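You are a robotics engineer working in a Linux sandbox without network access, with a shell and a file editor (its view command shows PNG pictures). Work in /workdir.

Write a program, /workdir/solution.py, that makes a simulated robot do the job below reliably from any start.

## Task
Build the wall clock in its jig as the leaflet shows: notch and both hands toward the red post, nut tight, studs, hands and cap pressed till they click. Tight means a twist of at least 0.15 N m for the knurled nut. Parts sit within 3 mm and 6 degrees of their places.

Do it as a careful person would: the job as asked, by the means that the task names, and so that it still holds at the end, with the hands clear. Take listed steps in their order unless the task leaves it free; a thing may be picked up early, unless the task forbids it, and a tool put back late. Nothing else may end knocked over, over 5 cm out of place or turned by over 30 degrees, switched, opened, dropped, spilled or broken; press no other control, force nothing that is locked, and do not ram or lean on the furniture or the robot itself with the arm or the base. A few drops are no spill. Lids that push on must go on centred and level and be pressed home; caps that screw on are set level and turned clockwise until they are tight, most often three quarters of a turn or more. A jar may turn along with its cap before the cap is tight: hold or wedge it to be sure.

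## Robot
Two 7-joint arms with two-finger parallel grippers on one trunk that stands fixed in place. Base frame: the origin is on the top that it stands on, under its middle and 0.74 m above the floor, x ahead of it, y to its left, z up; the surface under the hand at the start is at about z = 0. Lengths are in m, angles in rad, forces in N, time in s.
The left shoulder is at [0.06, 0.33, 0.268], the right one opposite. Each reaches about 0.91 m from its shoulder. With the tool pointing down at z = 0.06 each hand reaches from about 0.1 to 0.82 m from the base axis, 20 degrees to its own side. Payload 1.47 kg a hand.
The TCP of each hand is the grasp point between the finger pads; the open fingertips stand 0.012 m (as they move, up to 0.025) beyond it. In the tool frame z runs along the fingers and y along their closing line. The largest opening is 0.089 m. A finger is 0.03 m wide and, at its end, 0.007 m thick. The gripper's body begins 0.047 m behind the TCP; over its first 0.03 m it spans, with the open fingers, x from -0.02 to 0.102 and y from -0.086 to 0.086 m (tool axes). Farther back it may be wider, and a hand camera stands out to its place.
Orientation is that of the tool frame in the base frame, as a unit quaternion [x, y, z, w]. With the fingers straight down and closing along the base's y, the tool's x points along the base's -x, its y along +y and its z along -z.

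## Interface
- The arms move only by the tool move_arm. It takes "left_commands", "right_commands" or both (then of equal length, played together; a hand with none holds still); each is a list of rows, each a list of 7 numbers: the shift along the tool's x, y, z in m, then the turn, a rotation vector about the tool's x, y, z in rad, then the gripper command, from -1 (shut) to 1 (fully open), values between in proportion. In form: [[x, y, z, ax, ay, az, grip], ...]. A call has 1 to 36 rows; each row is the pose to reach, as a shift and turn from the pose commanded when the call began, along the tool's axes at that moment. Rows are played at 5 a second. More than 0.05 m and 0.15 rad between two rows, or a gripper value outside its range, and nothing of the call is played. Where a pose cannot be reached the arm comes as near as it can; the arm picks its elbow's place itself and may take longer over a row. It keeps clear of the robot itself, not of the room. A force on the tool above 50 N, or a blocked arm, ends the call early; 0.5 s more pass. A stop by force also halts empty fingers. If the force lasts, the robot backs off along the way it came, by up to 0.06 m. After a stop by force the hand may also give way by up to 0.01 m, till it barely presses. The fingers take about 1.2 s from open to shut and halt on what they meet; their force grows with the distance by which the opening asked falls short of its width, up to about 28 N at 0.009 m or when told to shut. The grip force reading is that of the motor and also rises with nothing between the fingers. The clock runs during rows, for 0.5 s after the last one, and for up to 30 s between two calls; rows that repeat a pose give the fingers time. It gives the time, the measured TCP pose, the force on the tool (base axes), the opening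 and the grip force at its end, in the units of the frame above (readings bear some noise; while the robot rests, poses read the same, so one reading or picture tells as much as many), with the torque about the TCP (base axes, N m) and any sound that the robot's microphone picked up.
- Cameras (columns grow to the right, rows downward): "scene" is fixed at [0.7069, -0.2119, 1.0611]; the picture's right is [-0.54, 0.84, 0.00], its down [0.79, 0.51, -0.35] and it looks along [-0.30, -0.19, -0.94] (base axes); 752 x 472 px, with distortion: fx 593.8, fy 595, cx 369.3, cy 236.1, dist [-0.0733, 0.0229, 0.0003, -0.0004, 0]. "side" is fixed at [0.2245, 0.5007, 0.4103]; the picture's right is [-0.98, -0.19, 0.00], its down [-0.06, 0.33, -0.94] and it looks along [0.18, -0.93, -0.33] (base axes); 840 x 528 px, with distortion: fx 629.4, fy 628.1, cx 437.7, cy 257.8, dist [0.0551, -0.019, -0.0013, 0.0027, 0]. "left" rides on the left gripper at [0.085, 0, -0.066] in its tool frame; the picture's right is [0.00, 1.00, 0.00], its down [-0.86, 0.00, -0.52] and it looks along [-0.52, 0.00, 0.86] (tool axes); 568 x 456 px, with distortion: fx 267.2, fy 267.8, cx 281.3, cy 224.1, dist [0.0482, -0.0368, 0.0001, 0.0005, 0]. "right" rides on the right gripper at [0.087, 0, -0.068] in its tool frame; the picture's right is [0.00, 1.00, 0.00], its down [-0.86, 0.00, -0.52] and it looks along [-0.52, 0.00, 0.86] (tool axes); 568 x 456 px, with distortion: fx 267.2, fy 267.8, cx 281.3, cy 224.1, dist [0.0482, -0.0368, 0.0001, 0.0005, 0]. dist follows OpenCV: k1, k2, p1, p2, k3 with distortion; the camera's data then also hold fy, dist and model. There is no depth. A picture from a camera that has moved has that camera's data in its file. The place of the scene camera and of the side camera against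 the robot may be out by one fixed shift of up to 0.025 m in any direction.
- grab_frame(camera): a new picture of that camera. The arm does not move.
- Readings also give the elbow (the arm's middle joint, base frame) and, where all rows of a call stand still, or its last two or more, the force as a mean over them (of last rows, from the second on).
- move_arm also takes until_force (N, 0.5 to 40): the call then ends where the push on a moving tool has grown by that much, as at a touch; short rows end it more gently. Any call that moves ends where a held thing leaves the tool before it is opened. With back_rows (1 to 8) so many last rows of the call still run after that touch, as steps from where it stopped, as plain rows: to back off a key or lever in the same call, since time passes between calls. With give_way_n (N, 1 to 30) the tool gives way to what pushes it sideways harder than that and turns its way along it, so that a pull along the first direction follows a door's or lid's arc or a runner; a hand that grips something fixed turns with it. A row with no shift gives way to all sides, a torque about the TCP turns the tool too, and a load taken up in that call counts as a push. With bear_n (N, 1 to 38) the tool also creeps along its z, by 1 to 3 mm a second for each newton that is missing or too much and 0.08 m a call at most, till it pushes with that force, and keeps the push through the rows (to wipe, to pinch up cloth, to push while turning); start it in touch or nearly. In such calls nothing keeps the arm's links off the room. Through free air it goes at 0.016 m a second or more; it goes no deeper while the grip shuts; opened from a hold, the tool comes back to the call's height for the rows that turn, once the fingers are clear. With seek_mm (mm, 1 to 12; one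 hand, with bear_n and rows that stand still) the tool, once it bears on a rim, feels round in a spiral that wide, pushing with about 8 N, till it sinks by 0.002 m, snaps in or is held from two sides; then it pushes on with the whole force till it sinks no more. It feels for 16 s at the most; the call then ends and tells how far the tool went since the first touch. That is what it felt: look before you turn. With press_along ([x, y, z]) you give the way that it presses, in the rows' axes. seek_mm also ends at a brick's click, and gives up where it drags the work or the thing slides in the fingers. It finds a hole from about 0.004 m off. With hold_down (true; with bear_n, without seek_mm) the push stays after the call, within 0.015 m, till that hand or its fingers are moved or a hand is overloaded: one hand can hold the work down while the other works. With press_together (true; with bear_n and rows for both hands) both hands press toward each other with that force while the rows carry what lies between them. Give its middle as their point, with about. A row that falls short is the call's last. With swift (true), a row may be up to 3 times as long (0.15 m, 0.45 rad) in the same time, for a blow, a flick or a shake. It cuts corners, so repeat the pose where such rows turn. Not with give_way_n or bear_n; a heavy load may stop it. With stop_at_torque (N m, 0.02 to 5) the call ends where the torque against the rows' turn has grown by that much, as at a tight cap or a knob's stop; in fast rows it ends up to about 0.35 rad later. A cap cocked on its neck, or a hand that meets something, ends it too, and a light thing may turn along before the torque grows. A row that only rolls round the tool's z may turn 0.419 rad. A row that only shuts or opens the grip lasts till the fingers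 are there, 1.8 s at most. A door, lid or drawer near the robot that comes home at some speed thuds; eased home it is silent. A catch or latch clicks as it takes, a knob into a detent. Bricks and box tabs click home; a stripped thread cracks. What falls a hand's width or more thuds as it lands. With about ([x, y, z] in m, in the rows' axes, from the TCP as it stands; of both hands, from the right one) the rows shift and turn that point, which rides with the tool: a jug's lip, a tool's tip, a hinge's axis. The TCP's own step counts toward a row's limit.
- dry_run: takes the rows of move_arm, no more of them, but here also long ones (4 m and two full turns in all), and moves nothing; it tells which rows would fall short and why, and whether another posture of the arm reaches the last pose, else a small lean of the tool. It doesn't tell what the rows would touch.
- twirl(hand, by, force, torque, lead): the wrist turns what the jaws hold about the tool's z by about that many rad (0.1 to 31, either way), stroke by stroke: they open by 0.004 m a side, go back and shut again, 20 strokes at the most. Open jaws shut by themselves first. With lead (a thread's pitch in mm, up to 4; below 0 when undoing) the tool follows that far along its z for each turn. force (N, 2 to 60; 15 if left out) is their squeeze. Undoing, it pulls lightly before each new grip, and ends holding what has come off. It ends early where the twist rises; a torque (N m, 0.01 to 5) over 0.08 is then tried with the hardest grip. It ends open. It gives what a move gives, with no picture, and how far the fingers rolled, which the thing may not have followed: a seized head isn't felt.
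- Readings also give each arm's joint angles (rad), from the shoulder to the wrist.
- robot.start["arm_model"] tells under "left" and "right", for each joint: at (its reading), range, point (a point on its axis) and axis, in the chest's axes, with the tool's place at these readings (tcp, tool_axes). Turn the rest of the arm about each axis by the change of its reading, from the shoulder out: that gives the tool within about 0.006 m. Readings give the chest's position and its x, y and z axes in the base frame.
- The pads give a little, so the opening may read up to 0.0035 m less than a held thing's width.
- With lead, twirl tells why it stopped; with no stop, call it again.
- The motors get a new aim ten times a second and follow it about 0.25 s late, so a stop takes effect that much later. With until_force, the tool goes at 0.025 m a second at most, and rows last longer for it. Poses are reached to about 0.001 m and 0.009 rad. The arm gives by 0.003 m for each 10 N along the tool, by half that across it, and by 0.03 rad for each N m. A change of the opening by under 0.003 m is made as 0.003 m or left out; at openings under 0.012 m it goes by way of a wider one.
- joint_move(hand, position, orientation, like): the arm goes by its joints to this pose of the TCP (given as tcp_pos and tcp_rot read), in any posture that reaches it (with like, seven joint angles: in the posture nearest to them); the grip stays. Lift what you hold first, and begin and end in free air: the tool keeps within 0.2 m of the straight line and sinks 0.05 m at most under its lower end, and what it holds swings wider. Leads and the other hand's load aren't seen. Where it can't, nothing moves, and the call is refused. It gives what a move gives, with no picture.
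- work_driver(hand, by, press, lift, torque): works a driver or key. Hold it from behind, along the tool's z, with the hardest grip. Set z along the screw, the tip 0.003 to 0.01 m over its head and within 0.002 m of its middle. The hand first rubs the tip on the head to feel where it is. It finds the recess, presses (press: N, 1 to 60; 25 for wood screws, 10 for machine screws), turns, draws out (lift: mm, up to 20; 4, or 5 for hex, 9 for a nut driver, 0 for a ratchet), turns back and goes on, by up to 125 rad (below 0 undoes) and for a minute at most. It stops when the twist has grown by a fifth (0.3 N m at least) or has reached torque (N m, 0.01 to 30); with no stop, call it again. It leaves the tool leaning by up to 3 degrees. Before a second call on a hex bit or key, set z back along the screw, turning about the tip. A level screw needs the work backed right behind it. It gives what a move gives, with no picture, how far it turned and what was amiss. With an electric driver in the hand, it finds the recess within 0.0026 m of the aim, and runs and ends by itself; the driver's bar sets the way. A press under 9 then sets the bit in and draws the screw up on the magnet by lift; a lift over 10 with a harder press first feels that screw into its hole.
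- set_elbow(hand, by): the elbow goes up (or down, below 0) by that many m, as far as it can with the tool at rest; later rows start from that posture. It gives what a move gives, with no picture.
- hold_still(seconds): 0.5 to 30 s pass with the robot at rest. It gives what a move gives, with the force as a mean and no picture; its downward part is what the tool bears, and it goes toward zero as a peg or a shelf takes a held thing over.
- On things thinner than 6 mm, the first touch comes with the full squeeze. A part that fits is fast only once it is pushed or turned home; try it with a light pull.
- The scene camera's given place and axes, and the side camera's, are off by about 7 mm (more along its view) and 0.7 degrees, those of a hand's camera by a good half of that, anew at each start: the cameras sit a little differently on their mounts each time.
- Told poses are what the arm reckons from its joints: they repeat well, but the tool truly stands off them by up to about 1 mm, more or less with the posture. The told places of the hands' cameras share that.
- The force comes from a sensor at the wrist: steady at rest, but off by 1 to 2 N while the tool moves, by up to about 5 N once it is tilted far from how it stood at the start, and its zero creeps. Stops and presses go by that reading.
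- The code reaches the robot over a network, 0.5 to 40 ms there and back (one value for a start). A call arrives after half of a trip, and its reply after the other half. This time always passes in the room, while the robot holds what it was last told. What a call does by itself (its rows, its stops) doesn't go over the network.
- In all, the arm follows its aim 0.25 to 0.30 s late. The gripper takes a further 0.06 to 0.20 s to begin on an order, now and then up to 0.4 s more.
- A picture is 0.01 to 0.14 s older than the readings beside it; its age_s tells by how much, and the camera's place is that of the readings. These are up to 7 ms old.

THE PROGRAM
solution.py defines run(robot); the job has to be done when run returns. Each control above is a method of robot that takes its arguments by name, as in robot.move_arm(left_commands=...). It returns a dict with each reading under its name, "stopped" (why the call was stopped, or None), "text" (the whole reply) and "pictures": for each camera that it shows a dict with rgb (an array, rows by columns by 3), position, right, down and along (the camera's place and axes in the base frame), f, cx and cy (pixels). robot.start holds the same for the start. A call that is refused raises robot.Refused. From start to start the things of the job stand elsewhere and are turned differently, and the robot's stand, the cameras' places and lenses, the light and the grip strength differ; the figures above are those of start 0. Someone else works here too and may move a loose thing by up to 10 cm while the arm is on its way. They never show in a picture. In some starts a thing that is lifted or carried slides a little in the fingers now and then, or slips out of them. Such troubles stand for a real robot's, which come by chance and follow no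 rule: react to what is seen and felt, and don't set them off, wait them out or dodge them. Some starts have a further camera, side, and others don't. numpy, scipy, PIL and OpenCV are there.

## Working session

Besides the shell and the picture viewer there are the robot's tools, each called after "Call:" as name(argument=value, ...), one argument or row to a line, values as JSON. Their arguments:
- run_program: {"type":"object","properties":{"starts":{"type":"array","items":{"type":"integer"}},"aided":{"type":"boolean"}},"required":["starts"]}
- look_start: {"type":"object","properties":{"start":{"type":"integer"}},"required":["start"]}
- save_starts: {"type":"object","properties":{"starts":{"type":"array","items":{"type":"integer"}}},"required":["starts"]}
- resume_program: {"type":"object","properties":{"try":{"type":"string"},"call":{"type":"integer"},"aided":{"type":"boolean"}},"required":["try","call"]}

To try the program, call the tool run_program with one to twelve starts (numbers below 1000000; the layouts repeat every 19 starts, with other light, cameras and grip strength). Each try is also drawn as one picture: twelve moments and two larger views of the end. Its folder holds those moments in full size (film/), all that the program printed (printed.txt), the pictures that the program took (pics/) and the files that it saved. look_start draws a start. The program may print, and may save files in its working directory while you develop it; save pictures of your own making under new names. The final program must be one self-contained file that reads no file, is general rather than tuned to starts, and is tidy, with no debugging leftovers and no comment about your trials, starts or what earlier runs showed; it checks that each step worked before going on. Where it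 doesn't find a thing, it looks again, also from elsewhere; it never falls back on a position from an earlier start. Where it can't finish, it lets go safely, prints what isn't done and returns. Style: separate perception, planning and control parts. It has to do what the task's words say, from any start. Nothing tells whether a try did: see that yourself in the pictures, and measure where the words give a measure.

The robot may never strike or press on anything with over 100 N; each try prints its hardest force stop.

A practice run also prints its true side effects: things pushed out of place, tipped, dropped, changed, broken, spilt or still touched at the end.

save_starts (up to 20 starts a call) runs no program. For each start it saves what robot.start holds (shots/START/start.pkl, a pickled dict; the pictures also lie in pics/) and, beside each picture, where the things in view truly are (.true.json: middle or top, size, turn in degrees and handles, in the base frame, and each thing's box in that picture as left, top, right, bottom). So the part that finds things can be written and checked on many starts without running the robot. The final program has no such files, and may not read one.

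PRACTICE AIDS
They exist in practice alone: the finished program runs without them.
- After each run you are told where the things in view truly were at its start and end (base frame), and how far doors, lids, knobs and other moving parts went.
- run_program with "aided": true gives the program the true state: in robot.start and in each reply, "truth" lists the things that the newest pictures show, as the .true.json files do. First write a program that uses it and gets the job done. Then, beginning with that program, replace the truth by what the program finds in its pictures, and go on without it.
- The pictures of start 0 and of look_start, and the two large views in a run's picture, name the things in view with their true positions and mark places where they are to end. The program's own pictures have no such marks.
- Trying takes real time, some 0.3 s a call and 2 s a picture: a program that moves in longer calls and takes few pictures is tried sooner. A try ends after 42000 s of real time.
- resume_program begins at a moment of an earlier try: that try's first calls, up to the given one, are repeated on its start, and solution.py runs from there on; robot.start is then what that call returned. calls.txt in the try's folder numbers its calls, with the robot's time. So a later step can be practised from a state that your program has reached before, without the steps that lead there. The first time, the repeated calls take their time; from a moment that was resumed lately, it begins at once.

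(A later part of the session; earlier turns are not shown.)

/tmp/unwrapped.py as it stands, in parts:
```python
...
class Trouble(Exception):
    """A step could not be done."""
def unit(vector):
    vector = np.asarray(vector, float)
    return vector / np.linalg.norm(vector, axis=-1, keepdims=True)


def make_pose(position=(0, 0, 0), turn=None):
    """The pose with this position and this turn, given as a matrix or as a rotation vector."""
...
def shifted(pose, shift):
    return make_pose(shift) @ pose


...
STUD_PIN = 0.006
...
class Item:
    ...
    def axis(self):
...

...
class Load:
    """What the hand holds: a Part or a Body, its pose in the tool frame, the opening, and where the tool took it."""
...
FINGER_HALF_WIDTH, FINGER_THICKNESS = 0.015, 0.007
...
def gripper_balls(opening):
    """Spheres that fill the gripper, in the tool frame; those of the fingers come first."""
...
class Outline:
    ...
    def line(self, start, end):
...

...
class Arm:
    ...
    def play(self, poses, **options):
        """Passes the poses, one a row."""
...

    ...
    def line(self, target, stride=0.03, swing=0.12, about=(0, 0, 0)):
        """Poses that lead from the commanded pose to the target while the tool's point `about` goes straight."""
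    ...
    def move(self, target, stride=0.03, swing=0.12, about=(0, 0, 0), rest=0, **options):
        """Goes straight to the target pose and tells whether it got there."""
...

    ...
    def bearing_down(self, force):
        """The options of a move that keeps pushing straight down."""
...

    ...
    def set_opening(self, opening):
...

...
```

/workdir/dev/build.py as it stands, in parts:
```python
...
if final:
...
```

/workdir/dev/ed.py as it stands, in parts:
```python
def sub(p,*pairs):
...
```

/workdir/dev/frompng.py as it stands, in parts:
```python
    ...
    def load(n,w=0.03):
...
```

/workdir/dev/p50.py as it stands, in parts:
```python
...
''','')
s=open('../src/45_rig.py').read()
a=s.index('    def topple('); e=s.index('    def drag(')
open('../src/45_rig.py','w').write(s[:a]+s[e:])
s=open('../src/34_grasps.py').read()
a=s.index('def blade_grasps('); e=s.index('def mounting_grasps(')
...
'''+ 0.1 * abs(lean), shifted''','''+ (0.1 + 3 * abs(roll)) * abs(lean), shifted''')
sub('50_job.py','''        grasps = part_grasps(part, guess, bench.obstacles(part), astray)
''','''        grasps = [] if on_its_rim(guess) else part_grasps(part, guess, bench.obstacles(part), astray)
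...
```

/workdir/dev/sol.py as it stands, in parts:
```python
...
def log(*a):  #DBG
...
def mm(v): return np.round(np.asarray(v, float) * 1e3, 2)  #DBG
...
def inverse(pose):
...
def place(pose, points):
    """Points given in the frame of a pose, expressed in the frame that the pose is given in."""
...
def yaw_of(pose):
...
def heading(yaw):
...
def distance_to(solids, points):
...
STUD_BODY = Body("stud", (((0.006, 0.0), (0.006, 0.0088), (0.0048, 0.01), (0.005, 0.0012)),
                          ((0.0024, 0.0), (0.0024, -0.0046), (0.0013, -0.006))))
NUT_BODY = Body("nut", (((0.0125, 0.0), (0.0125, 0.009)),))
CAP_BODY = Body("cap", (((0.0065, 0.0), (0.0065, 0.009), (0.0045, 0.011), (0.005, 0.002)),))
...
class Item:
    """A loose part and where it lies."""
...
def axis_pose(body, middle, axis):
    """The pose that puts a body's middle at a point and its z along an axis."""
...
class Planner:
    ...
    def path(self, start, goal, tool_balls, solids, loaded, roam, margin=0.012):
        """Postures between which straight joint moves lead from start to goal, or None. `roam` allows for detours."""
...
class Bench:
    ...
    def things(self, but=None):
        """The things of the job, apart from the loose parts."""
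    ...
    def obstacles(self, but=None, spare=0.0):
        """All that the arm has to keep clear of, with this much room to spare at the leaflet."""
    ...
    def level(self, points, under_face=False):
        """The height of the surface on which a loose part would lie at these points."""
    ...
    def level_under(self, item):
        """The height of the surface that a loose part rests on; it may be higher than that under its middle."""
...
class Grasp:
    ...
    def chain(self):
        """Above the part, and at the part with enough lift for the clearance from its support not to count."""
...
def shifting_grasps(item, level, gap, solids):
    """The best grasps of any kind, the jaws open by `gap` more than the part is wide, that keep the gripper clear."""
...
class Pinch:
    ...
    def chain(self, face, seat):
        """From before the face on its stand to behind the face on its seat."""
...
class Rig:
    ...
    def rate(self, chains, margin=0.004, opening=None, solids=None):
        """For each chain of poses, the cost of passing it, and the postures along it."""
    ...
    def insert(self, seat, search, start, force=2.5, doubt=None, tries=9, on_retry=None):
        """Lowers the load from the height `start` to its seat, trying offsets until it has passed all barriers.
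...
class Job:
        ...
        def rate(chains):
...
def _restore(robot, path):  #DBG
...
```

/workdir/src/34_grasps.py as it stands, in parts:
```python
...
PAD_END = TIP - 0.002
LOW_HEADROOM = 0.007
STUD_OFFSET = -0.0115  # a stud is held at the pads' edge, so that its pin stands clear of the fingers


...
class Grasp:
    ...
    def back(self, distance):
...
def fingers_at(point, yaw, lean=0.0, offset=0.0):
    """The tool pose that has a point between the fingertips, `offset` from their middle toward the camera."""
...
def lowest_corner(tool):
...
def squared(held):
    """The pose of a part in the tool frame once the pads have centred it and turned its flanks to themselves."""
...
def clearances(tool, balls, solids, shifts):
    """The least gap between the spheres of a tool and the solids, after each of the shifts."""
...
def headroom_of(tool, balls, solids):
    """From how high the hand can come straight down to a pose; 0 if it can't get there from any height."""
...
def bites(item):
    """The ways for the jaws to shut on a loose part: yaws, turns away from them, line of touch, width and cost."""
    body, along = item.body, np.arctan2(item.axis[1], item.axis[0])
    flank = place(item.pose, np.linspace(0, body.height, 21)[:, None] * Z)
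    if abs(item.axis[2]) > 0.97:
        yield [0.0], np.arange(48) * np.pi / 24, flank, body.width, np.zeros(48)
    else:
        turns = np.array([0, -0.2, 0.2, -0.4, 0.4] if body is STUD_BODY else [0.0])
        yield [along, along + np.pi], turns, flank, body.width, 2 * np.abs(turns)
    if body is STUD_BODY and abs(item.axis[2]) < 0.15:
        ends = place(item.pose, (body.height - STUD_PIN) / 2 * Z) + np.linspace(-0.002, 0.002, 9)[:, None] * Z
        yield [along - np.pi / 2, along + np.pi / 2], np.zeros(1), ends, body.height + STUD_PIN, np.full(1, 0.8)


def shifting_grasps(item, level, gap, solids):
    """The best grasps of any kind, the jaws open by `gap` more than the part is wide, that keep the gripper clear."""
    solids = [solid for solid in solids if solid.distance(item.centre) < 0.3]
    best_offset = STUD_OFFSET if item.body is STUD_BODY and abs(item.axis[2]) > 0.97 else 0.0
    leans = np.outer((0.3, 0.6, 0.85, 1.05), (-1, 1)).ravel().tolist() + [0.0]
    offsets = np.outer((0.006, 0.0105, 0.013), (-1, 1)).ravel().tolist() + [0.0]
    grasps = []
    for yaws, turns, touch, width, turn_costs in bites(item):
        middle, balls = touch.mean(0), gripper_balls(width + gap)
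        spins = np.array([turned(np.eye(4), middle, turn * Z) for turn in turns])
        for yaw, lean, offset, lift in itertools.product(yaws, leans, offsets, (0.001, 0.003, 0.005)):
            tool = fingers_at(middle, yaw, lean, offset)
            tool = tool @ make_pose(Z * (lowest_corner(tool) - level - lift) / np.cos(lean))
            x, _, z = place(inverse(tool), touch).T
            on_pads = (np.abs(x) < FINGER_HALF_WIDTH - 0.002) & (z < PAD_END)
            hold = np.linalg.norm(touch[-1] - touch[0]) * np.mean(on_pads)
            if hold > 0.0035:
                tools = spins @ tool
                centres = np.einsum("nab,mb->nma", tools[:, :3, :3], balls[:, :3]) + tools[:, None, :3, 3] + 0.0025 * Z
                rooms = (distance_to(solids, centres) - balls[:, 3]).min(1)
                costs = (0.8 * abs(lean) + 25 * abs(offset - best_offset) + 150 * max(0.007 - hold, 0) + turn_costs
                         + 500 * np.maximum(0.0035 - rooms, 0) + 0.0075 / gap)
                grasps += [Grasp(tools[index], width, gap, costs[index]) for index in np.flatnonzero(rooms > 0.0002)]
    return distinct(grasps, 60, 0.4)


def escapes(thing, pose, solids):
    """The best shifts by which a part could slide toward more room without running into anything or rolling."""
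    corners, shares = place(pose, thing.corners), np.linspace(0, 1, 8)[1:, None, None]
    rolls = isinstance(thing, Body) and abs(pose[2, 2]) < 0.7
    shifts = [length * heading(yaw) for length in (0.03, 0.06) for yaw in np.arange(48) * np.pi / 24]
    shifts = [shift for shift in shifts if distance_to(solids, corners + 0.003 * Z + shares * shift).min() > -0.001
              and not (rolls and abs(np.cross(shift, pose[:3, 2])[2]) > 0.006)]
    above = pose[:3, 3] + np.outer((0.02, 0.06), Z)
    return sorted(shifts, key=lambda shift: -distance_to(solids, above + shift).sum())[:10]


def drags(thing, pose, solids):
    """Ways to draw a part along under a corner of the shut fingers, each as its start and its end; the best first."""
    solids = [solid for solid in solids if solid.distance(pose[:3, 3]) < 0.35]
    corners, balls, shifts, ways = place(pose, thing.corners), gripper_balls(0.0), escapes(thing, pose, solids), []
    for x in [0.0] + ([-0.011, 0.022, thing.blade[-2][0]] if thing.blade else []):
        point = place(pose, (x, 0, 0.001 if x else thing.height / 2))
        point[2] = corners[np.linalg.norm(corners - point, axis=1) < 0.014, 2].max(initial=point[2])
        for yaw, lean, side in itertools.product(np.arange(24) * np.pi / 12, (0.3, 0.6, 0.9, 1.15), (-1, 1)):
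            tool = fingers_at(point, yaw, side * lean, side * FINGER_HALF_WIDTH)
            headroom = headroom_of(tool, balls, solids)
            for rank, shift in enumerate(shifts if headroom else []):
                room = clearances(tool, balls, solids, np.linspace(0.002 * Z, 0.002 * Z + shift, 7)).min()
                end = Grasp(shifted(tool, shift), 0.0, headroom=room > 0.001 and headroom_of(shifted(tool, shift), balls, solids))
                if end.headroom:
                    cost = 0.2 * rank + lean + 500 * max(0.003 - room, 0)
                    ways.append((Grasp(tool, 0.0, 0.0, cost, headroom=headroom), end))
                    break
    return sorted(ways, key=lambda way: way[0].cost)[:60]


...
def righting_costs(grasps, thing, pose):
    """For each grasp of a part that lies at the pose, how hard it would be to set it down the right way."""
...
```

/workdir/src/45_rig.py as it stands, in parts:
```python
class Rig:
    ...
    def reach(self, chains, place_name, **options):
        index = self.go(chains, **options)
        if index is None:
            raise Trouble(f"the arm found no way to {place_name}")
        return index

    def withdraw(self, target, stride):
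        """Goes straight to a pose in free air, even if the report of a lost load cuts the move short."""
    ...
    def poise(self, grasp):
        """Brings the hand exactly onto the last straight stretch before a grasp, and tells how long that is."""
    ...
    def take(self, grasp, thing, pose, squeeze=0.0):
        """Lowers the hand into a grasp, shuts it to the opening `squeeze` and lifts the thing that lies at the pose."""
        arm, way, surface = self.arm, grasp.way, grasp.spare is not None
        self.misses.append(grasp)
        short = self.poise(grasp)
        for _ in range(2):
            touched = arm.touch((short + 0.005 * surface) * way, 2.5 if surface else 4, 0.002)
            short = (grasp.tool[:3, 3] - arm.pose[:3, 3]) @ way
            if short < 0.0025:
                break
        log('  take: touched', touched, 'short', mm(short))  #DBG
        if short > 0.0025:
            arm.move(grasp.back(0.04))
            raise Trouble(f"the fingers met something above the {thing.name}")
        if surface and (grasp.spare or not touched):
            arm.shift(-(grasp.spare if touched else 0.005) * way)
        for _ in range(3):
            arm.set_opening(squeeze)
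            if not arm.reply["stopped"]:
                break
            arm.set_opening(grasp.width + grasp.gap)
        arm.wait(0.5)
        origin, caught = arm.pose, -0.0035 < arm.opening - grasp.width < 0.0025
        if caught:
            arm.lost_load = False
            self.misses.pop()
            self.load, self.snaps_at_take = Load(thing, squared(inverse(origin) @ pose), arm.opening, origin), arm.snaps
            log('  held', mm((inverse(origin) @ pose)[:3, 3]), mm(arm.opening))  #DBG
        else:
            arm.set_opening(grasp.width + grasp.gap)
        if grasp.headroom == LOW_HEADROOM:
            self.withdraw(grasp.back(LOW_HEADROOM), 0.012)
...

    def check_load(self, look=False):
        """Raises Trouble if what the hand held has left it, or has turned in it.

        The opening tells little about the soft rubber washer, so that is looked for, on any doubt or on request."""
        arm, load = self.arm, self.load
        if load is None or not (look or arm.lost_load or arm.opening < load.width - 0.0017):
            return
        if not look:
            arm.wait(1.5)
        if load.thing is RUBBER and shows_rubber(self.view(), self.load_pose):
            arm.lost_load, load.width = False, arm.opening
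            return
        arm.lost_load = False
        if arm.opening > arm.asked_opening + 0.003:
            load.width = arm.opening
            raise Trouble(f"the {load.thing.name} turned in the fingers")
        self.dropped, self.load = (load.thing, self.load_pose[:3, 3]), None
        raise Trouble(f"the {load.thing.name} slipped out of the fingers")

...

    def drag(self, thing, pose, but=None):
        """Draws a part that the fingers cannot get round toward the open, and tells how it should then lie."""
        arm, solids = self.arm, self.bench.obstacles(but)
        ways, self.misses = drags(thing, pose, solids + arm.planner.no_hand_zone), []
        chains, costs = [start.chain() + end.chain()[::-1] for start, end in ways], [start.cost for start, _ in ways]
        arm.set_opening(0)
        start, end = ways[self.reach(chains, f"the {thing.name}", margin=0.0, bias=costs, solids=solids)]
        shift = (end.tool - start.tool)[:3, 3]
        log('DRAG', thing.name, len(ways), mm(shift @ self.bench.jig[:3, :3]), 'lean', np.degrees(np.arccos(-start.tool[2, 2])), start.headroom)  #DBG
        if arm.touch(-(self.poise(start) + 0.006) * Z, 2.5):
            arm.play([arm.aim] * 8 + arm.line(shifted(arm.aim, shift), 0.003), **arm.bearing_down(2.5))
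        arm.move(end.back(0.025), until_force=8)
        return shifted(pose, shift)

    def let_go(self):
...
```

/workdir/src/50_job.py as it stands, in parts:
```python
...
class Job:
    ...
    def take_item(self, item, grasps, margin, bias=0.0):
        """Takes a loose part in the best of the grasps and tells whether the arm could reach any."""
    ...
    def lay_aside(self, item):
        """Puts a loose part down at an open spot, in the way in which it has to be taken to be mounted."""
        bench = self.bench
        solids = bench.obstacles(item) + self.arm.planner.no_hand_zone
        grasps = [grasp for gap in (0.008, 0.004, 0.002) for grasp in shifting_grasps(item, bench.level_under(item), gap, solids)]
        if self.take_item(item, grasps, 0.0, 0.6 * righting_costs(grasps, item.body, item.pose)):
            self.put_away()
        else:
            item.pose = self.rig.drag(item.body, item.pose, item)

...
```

```bash
cd /workdir && cat dev/t100.py; cat dev/ed.py; sed -n '/^class Planner/,$p' src/30_planning.py; nproc
```

```text
import sys, glob, pickle, re, os, numpy as np, time
sys.path.insert(0,'dev')
import sol; from sol import *
sol.log=lambda *a:None
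class R: pass
np.set_printoptions(precision=0,suppress=True,linewidth=200)
run=sys.argv[1]; N=int(sys.argv[2])
job=sol._restore(R(),f'runs/{run}/state_13.pk'); b=job.bench; rig=job.rig
del b.waiting[HOUR]
print('board in jig', place(inverse(b.jig), b.board[:3,3])*1e3, np.degrees(yaw_of(inverse(b.jig)@b.board)))
sup=jig_solids(b.jig)[:1]+board_solids(b.board)
def height(p):
    h=np.zeros(p.shape[:-1])
    for s in sup: h=np.where(s.distance(p*(1,1,0)+.002*Z)<0,np.maximum(h,2*s.half[2]),h)
    return h
def settle(part,x,y,yaw,flip):
    xs,ys=zip(*part.blade); bx=np.arange(xs[0],xs[-1],.001)
    pts=np.r_[part.corners,[(u,s*np.interp(u,xs,ys),z) for u in bx for s in (-1,1) for z in (0,.002)]]-(.008,0,.002)
    base=b.jig@flat_pose(x,y,yaw)@make_pose(turn=np.pi*flip*X)
    def f(a):
        P=base@make_pose(turn=np.array([*a,0])); q=place(P,pts); return (height(q)-q[:,2]).max(),P
    a=np.zeros(2)
    for step in (.04,.01):
        for _ in range(40):
            c=[a+step*np.array(d) for d in itertools.product((0,-1,1,-3,3),repeat=2)]; k=int(np.argmin([f(u)[0]+1e-4*np.abs(u).sum() for u in c]))
            if k==0: break
            a=c[k]
    z,P=f(a); P=shifted(P,z*Z)@make_pose((-.008,0,-.002))
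    if np.abs(a).max()>.7 or distance_to(jig_solids(b.jig)[1:],place(P,pts+(.008,0,.002))).min()<0: return None
    return P
rng=np.random.default_rng(1); res=[]; S=b.obstacles(HOUR); t0=time.time()
while len(res)<N:
    part=HOUR
    x,y,yaw,flip=rng.uniform(-.05,.09),rng.uniform(-.125,-.055),rng.uniform(-np.pi,np.pi),rng.integers(2)
    P=settle(part,x,y,yaw,flip)
    if P is None: continue
    row=[]
    for g in (part_grasps(part,P,S,True),makeshift_grasps(part,P,S)):
        n=0
        for op in {k.width+k.gap for k in g}:
            n+=np.isfinite(rig.rate([k.chain() for k in g if k.width+k.gap==op],-0.001,op,S)[0]).sum()
        row+=[len(g),n]
    ways=drags(part,P,S+job.arm.planner.no_hand_zone)
    chains=[s.chain()+e.chain()[::-1] for s,e in ways]
    row+=[len(ways),np.isfinite(rig.rate(chains,0.0,0.0,S)[0]).sum()]
    res.append(row); print(len(res),place(inverse(b.jig),P[:3,3])*1e3,round(np.degrees(yaw)),flip,round(np.degrees(np.arccos(abs(P[2,2])))),[int(r) for r in row],'' if sum(row[1::2]) else 'NONE',flush=True)
res=np.array(res)[:,1::2]>0
print('hub',res[:,0].mean(),'grasp',res[:,:2].any(1).mean(),'any',res.any(1).mean(),'time each',(time.time()-t0)/N)
def sub(p,*pairs):
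    s=open('/workdir/src/'+p).read()
    for a,b in zip(pairs[::2],pairs[1::2]):
        assert s.count(a)==1,(p,a,s.count(a)); s=s.replace(a,b)
    open('/workdir/src/'+p,'w').write(s)
class Planner:
    """Finds postures and joint paths that keep the arm, the gripper and its load clear of the room."""

    LINK_MARGIN = 0.012

    def __init__(self, kinematics):
        self.kinematics = kinematics
        shoulder = kinematics.shoulder
        self.own_base = [Column(shoulder, 0.068, 0, 0.17), Ball(shoulder, 0.105)]
        self.no_hand_zone = [Column(shoulder, 0.072, 0, 0.17), Column(shoulder, 0.089, 0.05, 0.17), Ball(shoulder, 0.137)]

    def gaps(self, postures, tool_balls, solids):
        """In each posture, the gap between each sphere and the solids, and last the least gap to the arm's own base."""
        centres, radii = self.kinematics.balls(postures, tool_balls)
        hand = len(self.kinematics.link_balls)
        wrist = hand - 6
        radii[:hand] += self.LINK_MARGIN
        own = np.c_[distance_to(self.own_base, centres[:, wrist:hand]), distance_to(self.no_hand_zone, centres[:, hand:])]
        return np.c_[distance_to(solids, centres) - radii, (own - radii[wrist:]).min(1)]

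    def strain(self, postures):
        """How awkward postures are: elbow swung out, joints near their limits, arm stretched."""
        low, high = self.kinematics.limits.T
        room = np.minimum(postures - low, high - postures)
        return (0.6 * postures[:, 2] ** 2 + 12 * (np.maximum(0.45 - room, 0) ** 2).sum(1)
                + 6 * np.maximum(0.75 - postures[:, 3], 0) ** 2)

    def postures(self, chains, tool_balls, solids, near, margin=0.0, travel_cost=0.03):
        """For each chain of poses that the arm is to pass in one sweep: (cost, postures), or (inf, None)."""
        chains = np.array(chains)
        seeds = [self.kinematics.seeds(chain[0]) for chain in chains]
        owner = np.repeat(np.arange(len(chains)), [len(group) for group in seeds])
        postures, cost, found = np.concatenate(seeds), np.zeros(len(owner)), []
        for stage in range(chains.shape[1]):
            before = postures
            postures, good = self.kinematics.solve(chains[owner, stage], before, steps=20 if stage else 45)
            if stage:
                good &= np.abs(postures - before).max(1) < 1.0
            if good.any():
                good[good] = self.gaps(postures[good], tool_balls, solids).min(1) > margin
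            found = [earlier[good] for earlier in found + [postures]]
            owner, postures = owner[good], postures[good]
            cost = np.maximum(cost[good], self.strain(postures))
            if not len(owner):
                return [(np.inf, None)] * len(chains)
        cost += travel_cost * np.abs(found[0] - near).sum(1)
        best = [(np.inf, None)] * len(chains)
        for index in np.argsort(-cost):
            best[owner[index]] = (cost[index], [stage[index] for stage in found])
        return best

    def path(self, start, goal, tool_balls, solids, loaded, roam, margin=0.012):
        """Postures between which straight joint moves lead from start to goal, or None. `roam` allows for detours."""
        ceiling = max(self.kinematics.forward([start, goal])[:, 2, 3].max() + 0.1, 0.55)
        gaps = self.gaps(np.array([start, goal]), tool_balls, solids) - 0.001
        at_start, at_goal = np.minimum(gaps, np.maximum(gaps.min(1, keepdims=True), 0))
        on_links = np.arange(gaps.shape[1]) < len(self.kinematics.link_balls)
        margins = np.where(on_links, np.clip(gaps.min(0), 0, margin), margin)

        def free(first, last):
            line = np.linspace(first, last, int(np.abs(last - first).max() / 0.035) + 2)
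            needed = np.minimum(margins, np.minimum(at_start + 0.02 * np.abs(line - start).max(1, keepdims=True),
                                                    at_goal + 0.02 * np.abs(line - goal).max(1, keepdims=True)))
            return (self.kinematics.forward(line[::3])[:, 2, 3].max() < ceiling
                    and bool(np.all(self.gaps(line, tool_balls, solids) > needed)))

        route = self.low_path(start, goal, free) if loaded else None
        if route is not None:
            return route
        if free(start, goal):
            return [start, goal]
        for rise in (0.04, 0.1, 0.18, 0.28):
            ends = np.array([start, goal])
            above, reached = self.kinematics.solve(make_pose(rise * Z) @ self.kinematics.forward(ends), ends)
            route = [start, *above[reached], goal]
            if all(free(*leg) for leg in zip(route, route[1:])):
                return self.shorten(route, free)
        return self.explore(start, goal, free) if roam else None

    def low_path(self, start, goal, free):
        """A route on which the TCP goes nearly straight and no higher than it must, as suits carrying, or None."""
        line = np.linspace(start, goal, int(np.abs(goal - start)[:6].max() / 0.5) + 4)
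        tools = self.kinematics.forward(line)
        first, last = tools[[0, -1], :3, 3]
        for height in max(first[2], last[2]) + np.array([0.0, 0.025, 0.05, 0.09]):
            def low_and_free(*leg):
                points = self.kinematics.forward(np.linspace(*leg, 7))[:, :3, 3]
                bulge = np.linalg.norm((points - np.linspace(points[0], points[-1], 7))[:, :2], axis=1).max()
                return points[:, 2].max() < height + 0.025 and bulge < 0.06 and free(*leg)

            shares = np.linspace(0, 1, len(line) - 2)[:, None]
            tools[1:-1, :3, 3] = (first + shares * (last - first)) * (1, 1, 0) + height * Z
            postures, reached = self.kinematics.solve(tools[1:-1], line[1:-1])
            route = [start, *postures[reached], goal]
            if all(np.abs(leg[1] - leg[0])[:6].max() < 1.2 and low_and_free(*leg) for leg in zip(route, route[1:])):
                return self.shorten(route, low_and_free)
        return None

    def explore(self, start, goal, free):
        """Grows a random tree from either end until the two meet."""
        random = np.random.default_rng(0)
        low, high = self.kinematics.limits.T
        low = np.maximum(low + 0.1, np.minimum(start, goal) - 0.9)
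        high = np.minimum(high - 0.1, np.maximum(start, goal) + 0.9)
        trees = [[[start]], [[goal]]]
        for attempt in range(700):
            mine, other = trees[attempt % 2], trees[1 - attempt % 2]
            aim = random.uniform(low, high)
            branch = min(mine, key=lambda route: np.linalg.norm(route[-1] - aim))
            node = branch[-1] + (aim - branch[-1]) * min(1, random.uniform(0.2, 1.0) / np.linalg.norm(aim - branch[-1]))
            if not free(branch[-1], node):
                continue
            mine.append(branch + [node])
            partner = min(other, key=lambda route: np.linalg.norm(route[-1] - node))
            if free(node, partner[-1]):
                route = mine[-1] + partner[::-1]
                return self.shorten(route[::-1] if attempt % 2 else route, free)
        return None

    @staticmethod
    def shorten(route, free):
        short, index = [route[0]], 0
        while index < len(route) - 1:
            index = next(ahead for ahead in range(len(route) - 1, index, -1)
                         if ahead == index + 1 or free(route[index], route[ahead]))
            short.append(route[index])
        return short


2
```

```bash
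cd /workdir && python3 dev/build.py lib && cat > dev/t103.py <<'EOF'
import sys, numpy as np, time
sys.path.insert(0,'dev')
import sol; from sol import *
sol.log=lambda *a:None
class R: pass
np.set_printoptions(precision=1,suppress=True,linewidth=200)
job=sol._restore(R(),'runs/079_start299/state_01.pk'); b=job.bench; rig=job.rig
item=min(b.loose,key=lambda i:np.linalg.norm(i.centre-b.jig[:3,3]))
c0=item.centre+np.array([.32,.4,.1])*1e-3
print(place(inverse(b.jig),c0)*1e3)
def test(item):
    solids=b.obstacles(item)+job.arm.planner.no_hand_zone; out=[]
    for gap in (0.008,0.004,0.002):
        g=shifting_grasps(item,b.level_under(item),gap,solids); n=0
        for op in {k.width+k.gap for k in g}:
            n+=np.isfinite(rig.rate([k.chain() for k in g if k.width+k.gap==op],0,op,b.obstacles(item))[0]).sum()
        out.append((len(g),int(n)))
    return out
for ax,d in (((-0.9353,0.3522,-0.0348),0),((-0.9501,0.3097,-0.0369),0),((-0.9353,0.3522,-0.0348),.001),((-0.9353,0.3522,-0.0348),.002)):
    item.pose=axis_pose(STUD_BODY,c0-d*b.jig[:3,1],np.array(ax)); t=time.time(); print(test(item),time.time()-t)
EOF
python3 dev/t103.py
```

```text
[ -1.4 -48.8  16.3]
[(0, 0), (0, 0), (0, 0)] 0.32546186447143555
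[(0, 0), (0, 0), (0, 0)] 0.336742639541626
[(0, 0), (0, 0), (0, 0)] 0.33356738090515137
[(0, 0), (4, 4), (4, 4)] 0.4315009117126465
```

```bash
cd /workdir && cat > dev/t104.py <<'EOF'
import sys, numpy as np, time
sys.path.insert(0,'dev')
import sol; from sol import *
sol.log=lambda *a:None
class R: pass
np.set_printoptions(precision=0,suppress=True,linewidth=200)
job=sol._restore(R(),f'runs/{sys.argv[1]}/state_{sys.argv[2]}.pk'); b=job.bench; rig=job.rig; N=int(sys.argv[3]); kind=sys.argv[4]
b.loose=[]
def test(item):
    solids=b.obstacles(item)+job.arm.planner.no_hand_zone; best=np.inf
    for gap in (0.008,0.004,0.002):
        g=shifting_grasps(item,b.level_under(item),gap,solids)
        for op in {k.width+k.gap for k in g}:
            gg=[k for k in g if k.width+k.gap==op]
            best=min(best,(rig.rate([k.chain() for k in gg],0,op,b.obstacles(item))[0]+[k.cost for k in gg]).min())
        if best<3: break
    return best
rng=np.random.default_rng(2); res=[]; t0=time.time()
while len(res)<N:
    p=place(b.jig,(rng.uniform(-.08,.12),rng.uniform(-.08,.08),0)); yaw=rng.uniform(-np.pi,np.pi); lv=float(b.level(p,True))
    body,ax,h={'stud':(STUD_BODY,heading(yaw),.006),'cap':(CAP_BODY,Z,.0055),'nut':(NUT_BODY,Z,.0045),'side':(CAP_BODY,heading(yaw),.0065)}[kind]
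    item=Item(body,axis_pose(body,p+(lv+h)*Z,ax))
    if distance_to(b.things(),place(item.pose,body.corners)+.0003*Z).min()<0 or distance_to(b.things(),item.centre)<.004: continue
    c=test(item); res.append(c)
    if c>4.5: print(place(inverse(b.jig),item.centre)*1e3,round(np.degrees(yaw-yaw_of(b.jig)))%360,round(c,1),end=' | ',flush=True)
res=np.array(res); print('\n',kind,'any',np.isfinite(res).mean(),'cost<4.5',(res<4.5).mean(),'each',(time.time()-t0)/N)
EOF
(python3 dev/t104.py 079_start299 01 100 stud &  python3 dev/t104.py 079_start299 01 40 cap; wait)
```

```text
[-40.  62.  16.] 110 inf | [ 43. -34.  16.] 192 inf | [33. 43. 16.] 248 inf | [-43.  -7.  16.] 106 inf | [-54.  17.  16.] 276 inf | [44. 23. 16.] 111 inf | [-29. -54.  16.] 188 inf | [-39. -44.  16.] 155 inf | [-46.  13.  16.] 298 inf | 
 cap any 1.0 cost<4.5 1.0 each 0.6933830440044403

 stud any 0.91 cost<4.5 0.91 each 0.3188121747970581
```

```bash
cd /workdir/dev && cat > p51.py <<'EOF'
from ed import sub
sub('34_grasps.py',
'''    if body is STUD_BODY and abs(item.axis[2]) < 0.15:
        ends = place(item.pose, (body.height - STUD_PIN) / 2 * Z) + np.linspace(-0.002, 0.002, 9)[:, None] * Z
        yield [along - np.pi / 2, along + np.pi / 2], np.zeros(1), ends, body.height + STUD_PIN, np.full(1, 0.8)
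''',
'''    if body is not NUT_BODY and abs(item.axis[2]) < 0.15:  # it can also be taken by its ends, or from corner to corner
        corners = place(item.pose, body.corners)
        for slant in np.radians(np.arange(36, 145, 18)):
            across = corners @ heading(along + slant + np.pi / 2)
            ends = np.array([corners[np.abs(across - end) < 0.0004].mean(0) for end in (across.min(), across.max())])
            touch, cost = np.r_[ends - 0.002 * Z, ends[::-1] + 0.002 * Z], 0.8 + 0.8 * abs(np.sin(2 * slant))
            yield [along + slant, along + slant + np.pi], np.zeros(1), touch, np.ptp(across), np.full(1, cost)
''',
'''    """The best grasps of any kind, the jaws open by `gap` more than the part is wide, that keep the gripper clear."""''',
'''    """The best grasps of any kind, the jaws open by `gap` more than the part is wide, that keep the gripper clear.

    Nothing else may lie between the pads, either."""''',
'''        middle, balls = touch.mean(0), gripper_balls(width + gap)
''',
'''        middle, balls = touch.mean(0), np.r_[gripper_balls(width + gap), gripper_balls(0.0)[:56]]
''')
sub('45_rig.py',
'''        origin, caught = arm.pose, -0.0035 < arm.opening - grasp.width < 0.0025
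''',
'''        least = min(grasp.width, thing.width) if isinstance(thing, Body) else grasp.width
        origin, caught = arm.pose, least - 0.0035 < arm.opening < grasp.width + 0.0025
        if caught:
            caught = self.comes_free(grasp)
''',
'''    def check_load(self, look=False):''',
'''    def comes_free(self, grasp):
        """Lifts the shut hand a little, and tells whether nothing has held it back."""
        arm = self.arm
        arm.lost_load = False
        stopped = arm.play(arm.line(grasp.back(LOW_HEADROOM), 0.002), until_force=12)["stopped"]
        return not stopped or arm.lost_load

    def check_load(self, look=False):''')
EOF
python3 p51.py; cd ..; python3 dev/build.py lib; (python3 dev/t104.py 079_start299 01 150 stud &  python3 dev/t104.py 079_start299 01 40 cap;  python3 dev/t104.py 079_start299 01 40 nut; wait); python3 dev/t103.py
```

```text
[-40.  62.  16.] 110 5.2 | [ 43. -34.  16.] 192 inf | [33. 43. 16.] 248 inf | [-43.  -7.  16.] 106 inf | [ 43. -34.  16.] 192 inf | [33. 43. 16.] 248 inf | [ 49. -45.  16.] 203 inf | [-44.  38.  16.] 290 inf | 
 cap any 0.95 cost<4.5 0.95 each 0.809526938199997
[44. 23. 16.] 111 inf | [-39. -44.  16.] 155 inf | [-46.  13.  16.] 298 4.7 | 
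 nut any 1.0 cost<4.5 1.0 each 0.5638951420783996
[-58.  32.  16.] 135 4.8 | [-44. -47.  16.] 199 inf | [53. 41. 16.] 327 inf | [52. 16. 16.] 265 4.5 | [-16. -49.  16.] 220 4.7 | [ 44. -52.  16.] 347 inf | [ 50. -42.  16.] 187 inf | [-35. -56.  16.] 92 5.1 | [ 46. -45.  16.] 245 inf | [-38. -42.  16.] 309 inf | [-49. -33.  16.] 273 inf | [ 27. -44.  16.] 94 inf | [-53. -39.  16.] 42 inf | 
 stud any 0.8933333333333333 cost<4.5 0.8533333333333334 each 0.6361291170120239
[ -1.4 -48.8  16.3]
[(4, 4), (4, 4), (4, 4)] 1.0959067344665527
[(4, 4), (4, 4), (4, 4)] 1.084179401397705
[(4, 4), (4, 4), (4, 4)] 1.1470849514007568
[(4, 4), (8, 8), (8, 8)] 1.2557239532470703
```

```bash
cd /workdir/dev && cat > p52.py <<'EOF'
from ed import sub
sub('45_rig.py',
'''    def comes_free(self, grasp):
        """Lifts the shut hand a little, and tells whether nothing has held it back."""
        arm = self.arm
        arm.lost_load = False
        stopped = arm.play(arm.line(grasp.back(LOW_HEADROOM), 0.002), until_force=12)["stopped"]
        return not stopped or arm.lost_load

''','',
'''        short = self.poise(grasp)
        for _ in range(2):''','''        short, unloaded = self.poise(grasp), arm.wrench
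        for _ in range(2):''',
'''        origin, caught = arm.pose, least - 0.0035 < arm.opening < grasp.width + 0.0025
        if caught:
            caught = self.comes_free(grasp)
        if caught:
            arm.lost_load = False
            self.misses.pop()
            self.load, self.snaps_at_take = Load(thing, squared(inverse(origin) @ pose), arm.opening, origin), arm.snaps
            log('  held', mm((inverse(origin) @ pose)[:3, 3]), mm(arm.opening))  #DBG
        else:
            arm.set_opening(grasp.width + grasp.gap)
        if grasp.headroom == LOW_HEADROOM:
            self.withdraw(grasp.back(LOW_HEADROOM), 0.012)
        self.withdraw(grasp.back(0.035), 0.012)
        if not caught:
            raise Trouble(f"the fingers missed the {thing.name}")
        self.check_load()
''','''        load, arm.lost_load = Load(thing, squared(inverse(arm.pose) @ pose), arm.opening, arm.pose), False
        caught = least - 0.0035 < load.width < grasp.width + 0.0025
        if caught:
            self.withdraw(grasp.back(LOW_HEADROOM), 0.012)
            log('  held', mm((inverse(load.origin) @ pose)[:3, 3]), mm(load.width), 'pull', (arm.wrench - unloaded)[:3] @ way)  #DBG
        if not caught or (arm.wrench - unloaded)[:3] @ way > 7:  # such a pull means that they hold something fixed
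            arm.set_opening(grasp.width + grasp.gap)
            for distance in (LOW_HEADROOM, 0.035):
                self.withdraw(grasp.back(distance), 0.012)
            raise Trouble(f"the fingers missed the {thing.name}")
        self.misses.pop()
        self.load, self.snaps_at_take = load, arm.snaps
        self.withdraw(grasp.back(0.035), 0.012)
        self.check_load()
''',
'''        if index is None:
            raise Trouble(f"the arm found no way to {place_name}")''',
'''        if index is None:
            self.bench.surprises.clear()  # they are only guesses, and may be what bars the way
            raise Trouble(f"the arm found no way to {place_name}")''',
'''    def drag(self, thing, pose, but=None):
        """Draws a part that the fingers cannot get round toward the open, and tells how it should then lie."""
        arm, solids = self.arm, self.bench.obstacles(but)
        ways, self.misses = drags(thing, pose, solids + arm.planner.no_hand_zone), []
        chains, costs = [start.chain() + end.chain()[::-1] for start, end in ways], [start.cost for start, _ in ways]
        arm.set_opening(0)
        start, end = ways[self.reach(chains, f"the {thing.name}", margin=0.0, bias=costs, solids=solids)]
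        shift = (end.tool - start.tool)[:3, 3]
        log('DRAG', thing.name, len(ways), mm(shift @ self.bench.jig[:3, :3]), 'lean', np.degrees(np.arccos(-start.tool[2, 2])), start.headroom)  #DBG
        if arm.touch(-(self.poise(start) + 0.006) * Z, 2.5):
            arm.play([arm.aim] * 8 + arm.line(shifted(arm.aim, shift), 0.003), **arm.bearing_down(2.5))
        arm.move(end.back(0.025), until_force=8)
        return shifted(pose, shift)
''','''    def begin_stroke(self, strokes, opening, name, solids):
        """Goes to above the start of the best of the strokes, and gives that stroke."""
        chains, costs = [start.chain() + end.chain()[::-1] for start, end in strokes], [start.cost for start, _ in strokes]
        self.misses = []
        self.arm.set_opening(opening)
        start, end = strokes[self.reach(chains, f"the {name}", margin=0.0, bias=costs, solids=solids)]  #DBG
        log('DRAG', name, len(strokes), mm((end.tool - start.tool)[:3, 3] @ self.bench.jig[:3, :3]), 'lean', np.degrees(np.arccos(-start.tool[2, 2])), start.headroom, start.cost)  #DBG
        return start, end  #DBG
        return strokes[self.reach(chains, f"the {name}", margin=0.0, bias=costs, solids=solids)]

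    def drag(self, part, pose):
        """Draws a flat part that the fingers cannot get round toward the open."""
        arm, solids = self.arm, self.bench.obstacles()
        start, end = self.begin_stroke(drags(part, pose, solids + arm.planner.no_hand_zone), 0.0, part.name, solids)
        if arm.touch(-(self.poise(start) + 0.006) * Z, 2.5):
            arm.play([arm.aim] * 8 + arm.line(shifted(arm.aim, (end.tool - start.tool)[:3, 3]), 0.003), **arm.bearing_down(2.5))
        arm.move(end.back(0.025), until_force=8)

    def push(self, item):
        """Pushes a loose part that the fingers cannot get round toward the open."""
        arm, solids = self.arm, self.bench.obstacles(item)
        strokes = pushes(item, self.bench.level_under(item), solids + arm.planner.no_hand_zone)
        start, end = self.begin_stroke(strokes, PUSH_OPENING, item.body.name, solids)
        if not arm.touch(-self.poise(start) * Z, 2.5):
            arm.touch((end.tool - start.tool)[:3, 3], 5, 0.002)
            item.pose = shifted(item.pose, 0.7 * (arm.pose - start.tool)[:3, 3] * (1, 1, 0))
        arm.move(replace(end, tool=arm.aim).back(0.025), until_force=8)
''')
sub('50_job.py','''            item.pose = self.rig.drag(item.body, item.pose, item)''','''            self.rig.push(item)''',
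'''        if self.take_item(item, grasps, 0.0, 0.6 * righting_costs(grasps, item.body, item.pose)):''',
'''        if len(self.rig.misses) < 3 and self.take_item(item, grasps, 0.0, 0.6 * righting_costs(grasps, item.body, item.pose)):''')
sub('34_grasps.py',
'''LOW_HEADROOM = 0.007
''','''LOW_HEADROOM = 0.007
PUSH_OPENING = 0.04
''',
'''    """The best shifts by which a part could slide toward more room without running into anything or rolling."""
    corners, shares = place(pose, thing.corners), np.linspace(0, 1, 8)[1:, None, None]
    rolls = isinstance(thing, Body) and abs(pose[2, 2]) < 0.7
    shifts = [length * heading(yaw) for length in (0.03, 0.06) for yaw in np.arange(48) * np.pi / 24]
    shifts = [shift for shift in shifts if distance_to(solids, corners + 0.003 * Z + shares * shift).min() > -0.001
              and not (rolls and abs(np.cross(shift, pose[:3, 2])[2]) > 0.006)]
    above = pose[:3, 3] + np.outer((0.02, 0.06), Z)
    return sorted(shifts, key=lambda shift: -distance_to(solids, above + shift).sum())[:10]
''','''    """The shifts by which a part could slide without running into anything; those toward most room come first."""
    corners, shares = place(pose, thing.corners), np.linspace(0, 1, 8)[1:, None, None]
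    shifts = [length * heading(yaw) for length in lengths for yaw in np.arange(48) * np.pi / 24]
    shifts = [shift for shift in shifts if distance_to(solids, corners + 0.003 * Z + shares * shift).min() > -0.0015]
    above = pose[:3, 3] + np.outer((0.02, 0.06), Z)
    return sorted(shifts, key=lambda shift: -distance_to(solids, above + shift).sum())


def stroke(tool, shift, balls, solids, cost):
    """The start and the end of a level stroke of the tool, or None if there is no room for it."""
    room = clearances(tool, balls, solids, np.linspace(0.002 * Z, 0.002 * Z + shift, 7)).min()
    ends = [Grasp(pose, 0.0, cost=cost + 500 * max(0.003 - room, 0), headroom=room > 0.001 and headroom_of(pose, balls, solids))
            for pose in (tool, shifted(tool, shift))]
    return ends if all(end.headroom for end in ends) else None


def pushes(item, level, solids):
    """Strokes by which one finger of the open hand pushes a loose part along; the best first."""
    solids = [solid for solid in solids if solid.distance(item.centre) < 0.35]
    corners, balls, strokes = place(item.pose, item.body.corners), gripper_balls(PUSH_OPENING), []
    for rank, shift in enumerate(escapes(item.body, item.pose, solids, (0.03,))):
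        along, way = np.arctan2(shift[1], shift[0]), unit(shift)
        for quarter, side, lean in itertools.product(range(4), (-1, 1), (0.0, -0.5, 0.5, -1.0)):
            finger = side * (PUSH_OPENING + FINGER_THICKNESS) / 2 * Y
            tool = fingers_at(item.centre, along + quarter * np.pi / 2, lean, 0.012 * np.sign(lean)) @ make_pose(-finger)
            tool = shifted(tool, (level + 0.0015 - lowest_corner(tool)) * Z)
            centres = place(tool, balls[:, :3])
            front = (centres @ way + balls[:, 3])[(side * balls[:, 1] > 0) & (centres[:, 2] < level + 0.016)].max()
            tool = shifted(tool, ((corners @ way).min() - 0.002 - front) * way)
            strokes.append(stroke(tool, shift, balls, solids, 0.05 * rank + abs(lean)))
    return sorted(filter(None, strokes), key=lambda ends: ends[0].cost)[:60]
''',
'def escapes(thing, pose, solids):','def escapes(thing, pose, solids, lengths):',
'''def drags(thing, pose, solids):
    """Ways to draw a part along under a corner of the shut fingers, each as its start and its end; the best first."""
    solids = [solid for solid in solids if solid.distance(pose[:3, 3]) < 0.35]
    corners, balls, shifts, ways = place(pose, thing.corners), gripper_balls(0.0), escapes(thing, pose, solids), []
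    for x in [0.0] + ([-0.011, 0.022, thing.blade[-2][0]] if thing.blade else []):
        point = place(pose, (x, 0, 0.001 if x else thing.height / 2))
''','''def drags(part, pose, solids):
    """Strokes that draw a flat part along under a corner of the shut fingers; the best first."""
    solids = [solid for solid in solids if solid.distance(pose[:3, 3]) < 0.35]
    corners, balls, strokes = place(pose, part.corners), gripper_balls(0.0), []
    shifts = escapes(part, pose, solids, (0.03, 0.06))[:10]
    for x in [0.0] + ([-0.011, 0.022, part.blade[-2][0]] if part.blade else []):
        point = place(pose, (x, 0, 0.001 if x else part.height / 2))
''',
'''            headroom = headroom_of(tool, balls, solids)
            for rank, shift in enumerate(shifts if headroom else []):
                room = clearances(tool, balls, solids, np.linspace(0.002 * Z, 0.002 * Z + shift, 7)).min()
                end = Grasp(shifted(tool, shift), 0.0, headroom=room > 0.001 and headroom_of(shifted(tool, shift), balls, solids))
                if end.headroom:
                    cost = 0.2 * rank + lean + 500 * max(0.003 - room, 0)
                    ways.append((Grasp(tool, 0.0, 0.0, cost, headroom=headroom), end))
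                    break
    return sorted(ways, key=lambda way: way[0].cost)[:60]
''','''            if headroom_of(tool, balls, solids):
                options = (stroke(tool, shift, balls, solids, 0.2 * rank + lean) for rank, shift in enumerate(shifts))
                strokes.append(next(filter(None, options), None))
    return sorted(filter(None, strokes), key=lambda ends: ends[0].cost)[:60]
''')
EOF
python3 p52.py; cd ..; python3 dev/build.py lib; python3 - <<'EOF'
s=open('dev/t104.py').read()
s=s.replace("    return best\n","""    if np.isinf(best):
        t=time.time(); w=pushes(item,b.level_under(item),solids); c=rig.rate([s.chain()+e.chain()[::-1] for s,e in w],0.0,PUSH_OPENING,b.obstacles(item))[0]+[s.cost for s,e in w]
        if np.isfinite(c).any():
            s,e=w[np.argmin(c)]; print('push',len(w),np.isfinite(c).sum(),round(c.min(),1),(e.tool-s.tool)[:3,3]@b.jig[:3,:3]*1e3,round(time.time()-t,1),end=' '); return 9
    return best
""").replace("end=' | '","end='\\n'").replace("c>4.5:","c>8:")
open('dev/t104.py','w').write(s)
EOF
(python3 dev/t104.py 079_start299 01 150 stud > /tmp/a.txt &  python3 dev/t104.py 073_start296 09 60 stud > /tmp/b.txt; wait); cat /tmp/a.txt /tmp/b.txt
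```

```text
[ 43. -34.  16.] 192 inf
[33. 43. 16.] 248 inf
[-43.  -7.  16.] 106 inf
push 47 47 0.8 [26. 15.  0.] 1.8 [ 49. -45.  16.] 203 9
[-44.  38.  16.] 290 inf
[44. 23. 16.] 111 inf
[-39. -44.  16.] 155 inf
push 60 60 0.6 [ 21. -21.   0.] 2.2 [-44. -47.  16.] 199 9
push 33 33 0.6 [ 24. -18.   0.] 1.1 [53. 41. 16.] 327 9
push 43 43 1.1 [-15. -26.   0.] 1.7 [ 44. -52.  16.] 347 9
push 39 39 0.9 [18. 24.  0.] 1.6 [ 50. -42.  16.] 187 9
push 60 60 0.7 [15. 26.  0.] 2.2 [ 46. -45.  16.] 245 9
[-38. -42.  16.] 309 inf
push 9 9 1.9 [ 11. -28.   0.] 1.1 [-49. -33.  16.] 273 9
[ 27. -44.  16.] 94 inf
push 34 34 0.4 [-21.  21.   0.] 1.6 [-53. -39.  16.] 42 9

 stud any 0.9466666666666667 cost<4.5 0.8533333333333334 each 0.6649342441558838
[-62.  16.  16.] 127 inf
[51. 10. 16.] 279 inf
[ -2. -50.  16.] 350 inf
[22. 63. 16.] 144 inf
[-16.  68.  16.] 34 inf
[-40.  62.  16.] 110 inf
[ 8. 63. 16.] 86 inf
[86. -0. 16.] 114 inf
[11. 64. 16.] 166 inf
[ 73. -15.  16.] 296 inf
[-57. -77.   6.] 165 inf
[-60.  -8.  16.] 41 inf
[44.  1. 16.] 202 inf
[70. 12. 16.] 87 inf
[58.  9. 16.] 240 inf
[-21.  68.  16.] 147 inf
[ 43. -34.  16.] 192 inf
[33. 43. 16.] 248 inf
[-43.  -7.  16.] 106 inf
[-63. -39.  16.] 88 inf
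[85.  7. 16.] 150 inf
push 26 26 1.8 [-4. 30.  0.] 2.1 [-79.  65.   6.] 106 9
[-49. -18.  16.] 70 inf
[56. -1. 16.] 194 inf
[67. 61. 16.] 265 inf
[-41. -69.  16.] 164 inf
[66. 65. 16.] 322 inf
[ 63. -42.  16.] 252 inf
[80. 18. 16.] 327 inf
[ 67. -38.  16.] 229 inf
[-49. -11.  16.] 80 inf
[-34. -70.  16.] 286 inf
[ -8. -66.  16.] 279 inf
[52. 69. 16.] 352 inf
[ 49. -45.  16.] 203 inf
[85. -7. 16.] 325 inf
[-44.  38.  16.] 290 inf
[-70.   4.  16.] 318 inf
[  8. -45.  16.] 187 inf
[41. 67. 16.] 196 inf
[74. 26. 16.] 170 inf
[-6. 62. 16.] 342 inf
[-62.  37.  16.] 264 inf
[ 94. -14.  16.] 146 inf
[-69.   7.  16.] 109 inf

 stud any 0.26666666666666666 cost<4.5 0.2 each 1.5382194558779398
```

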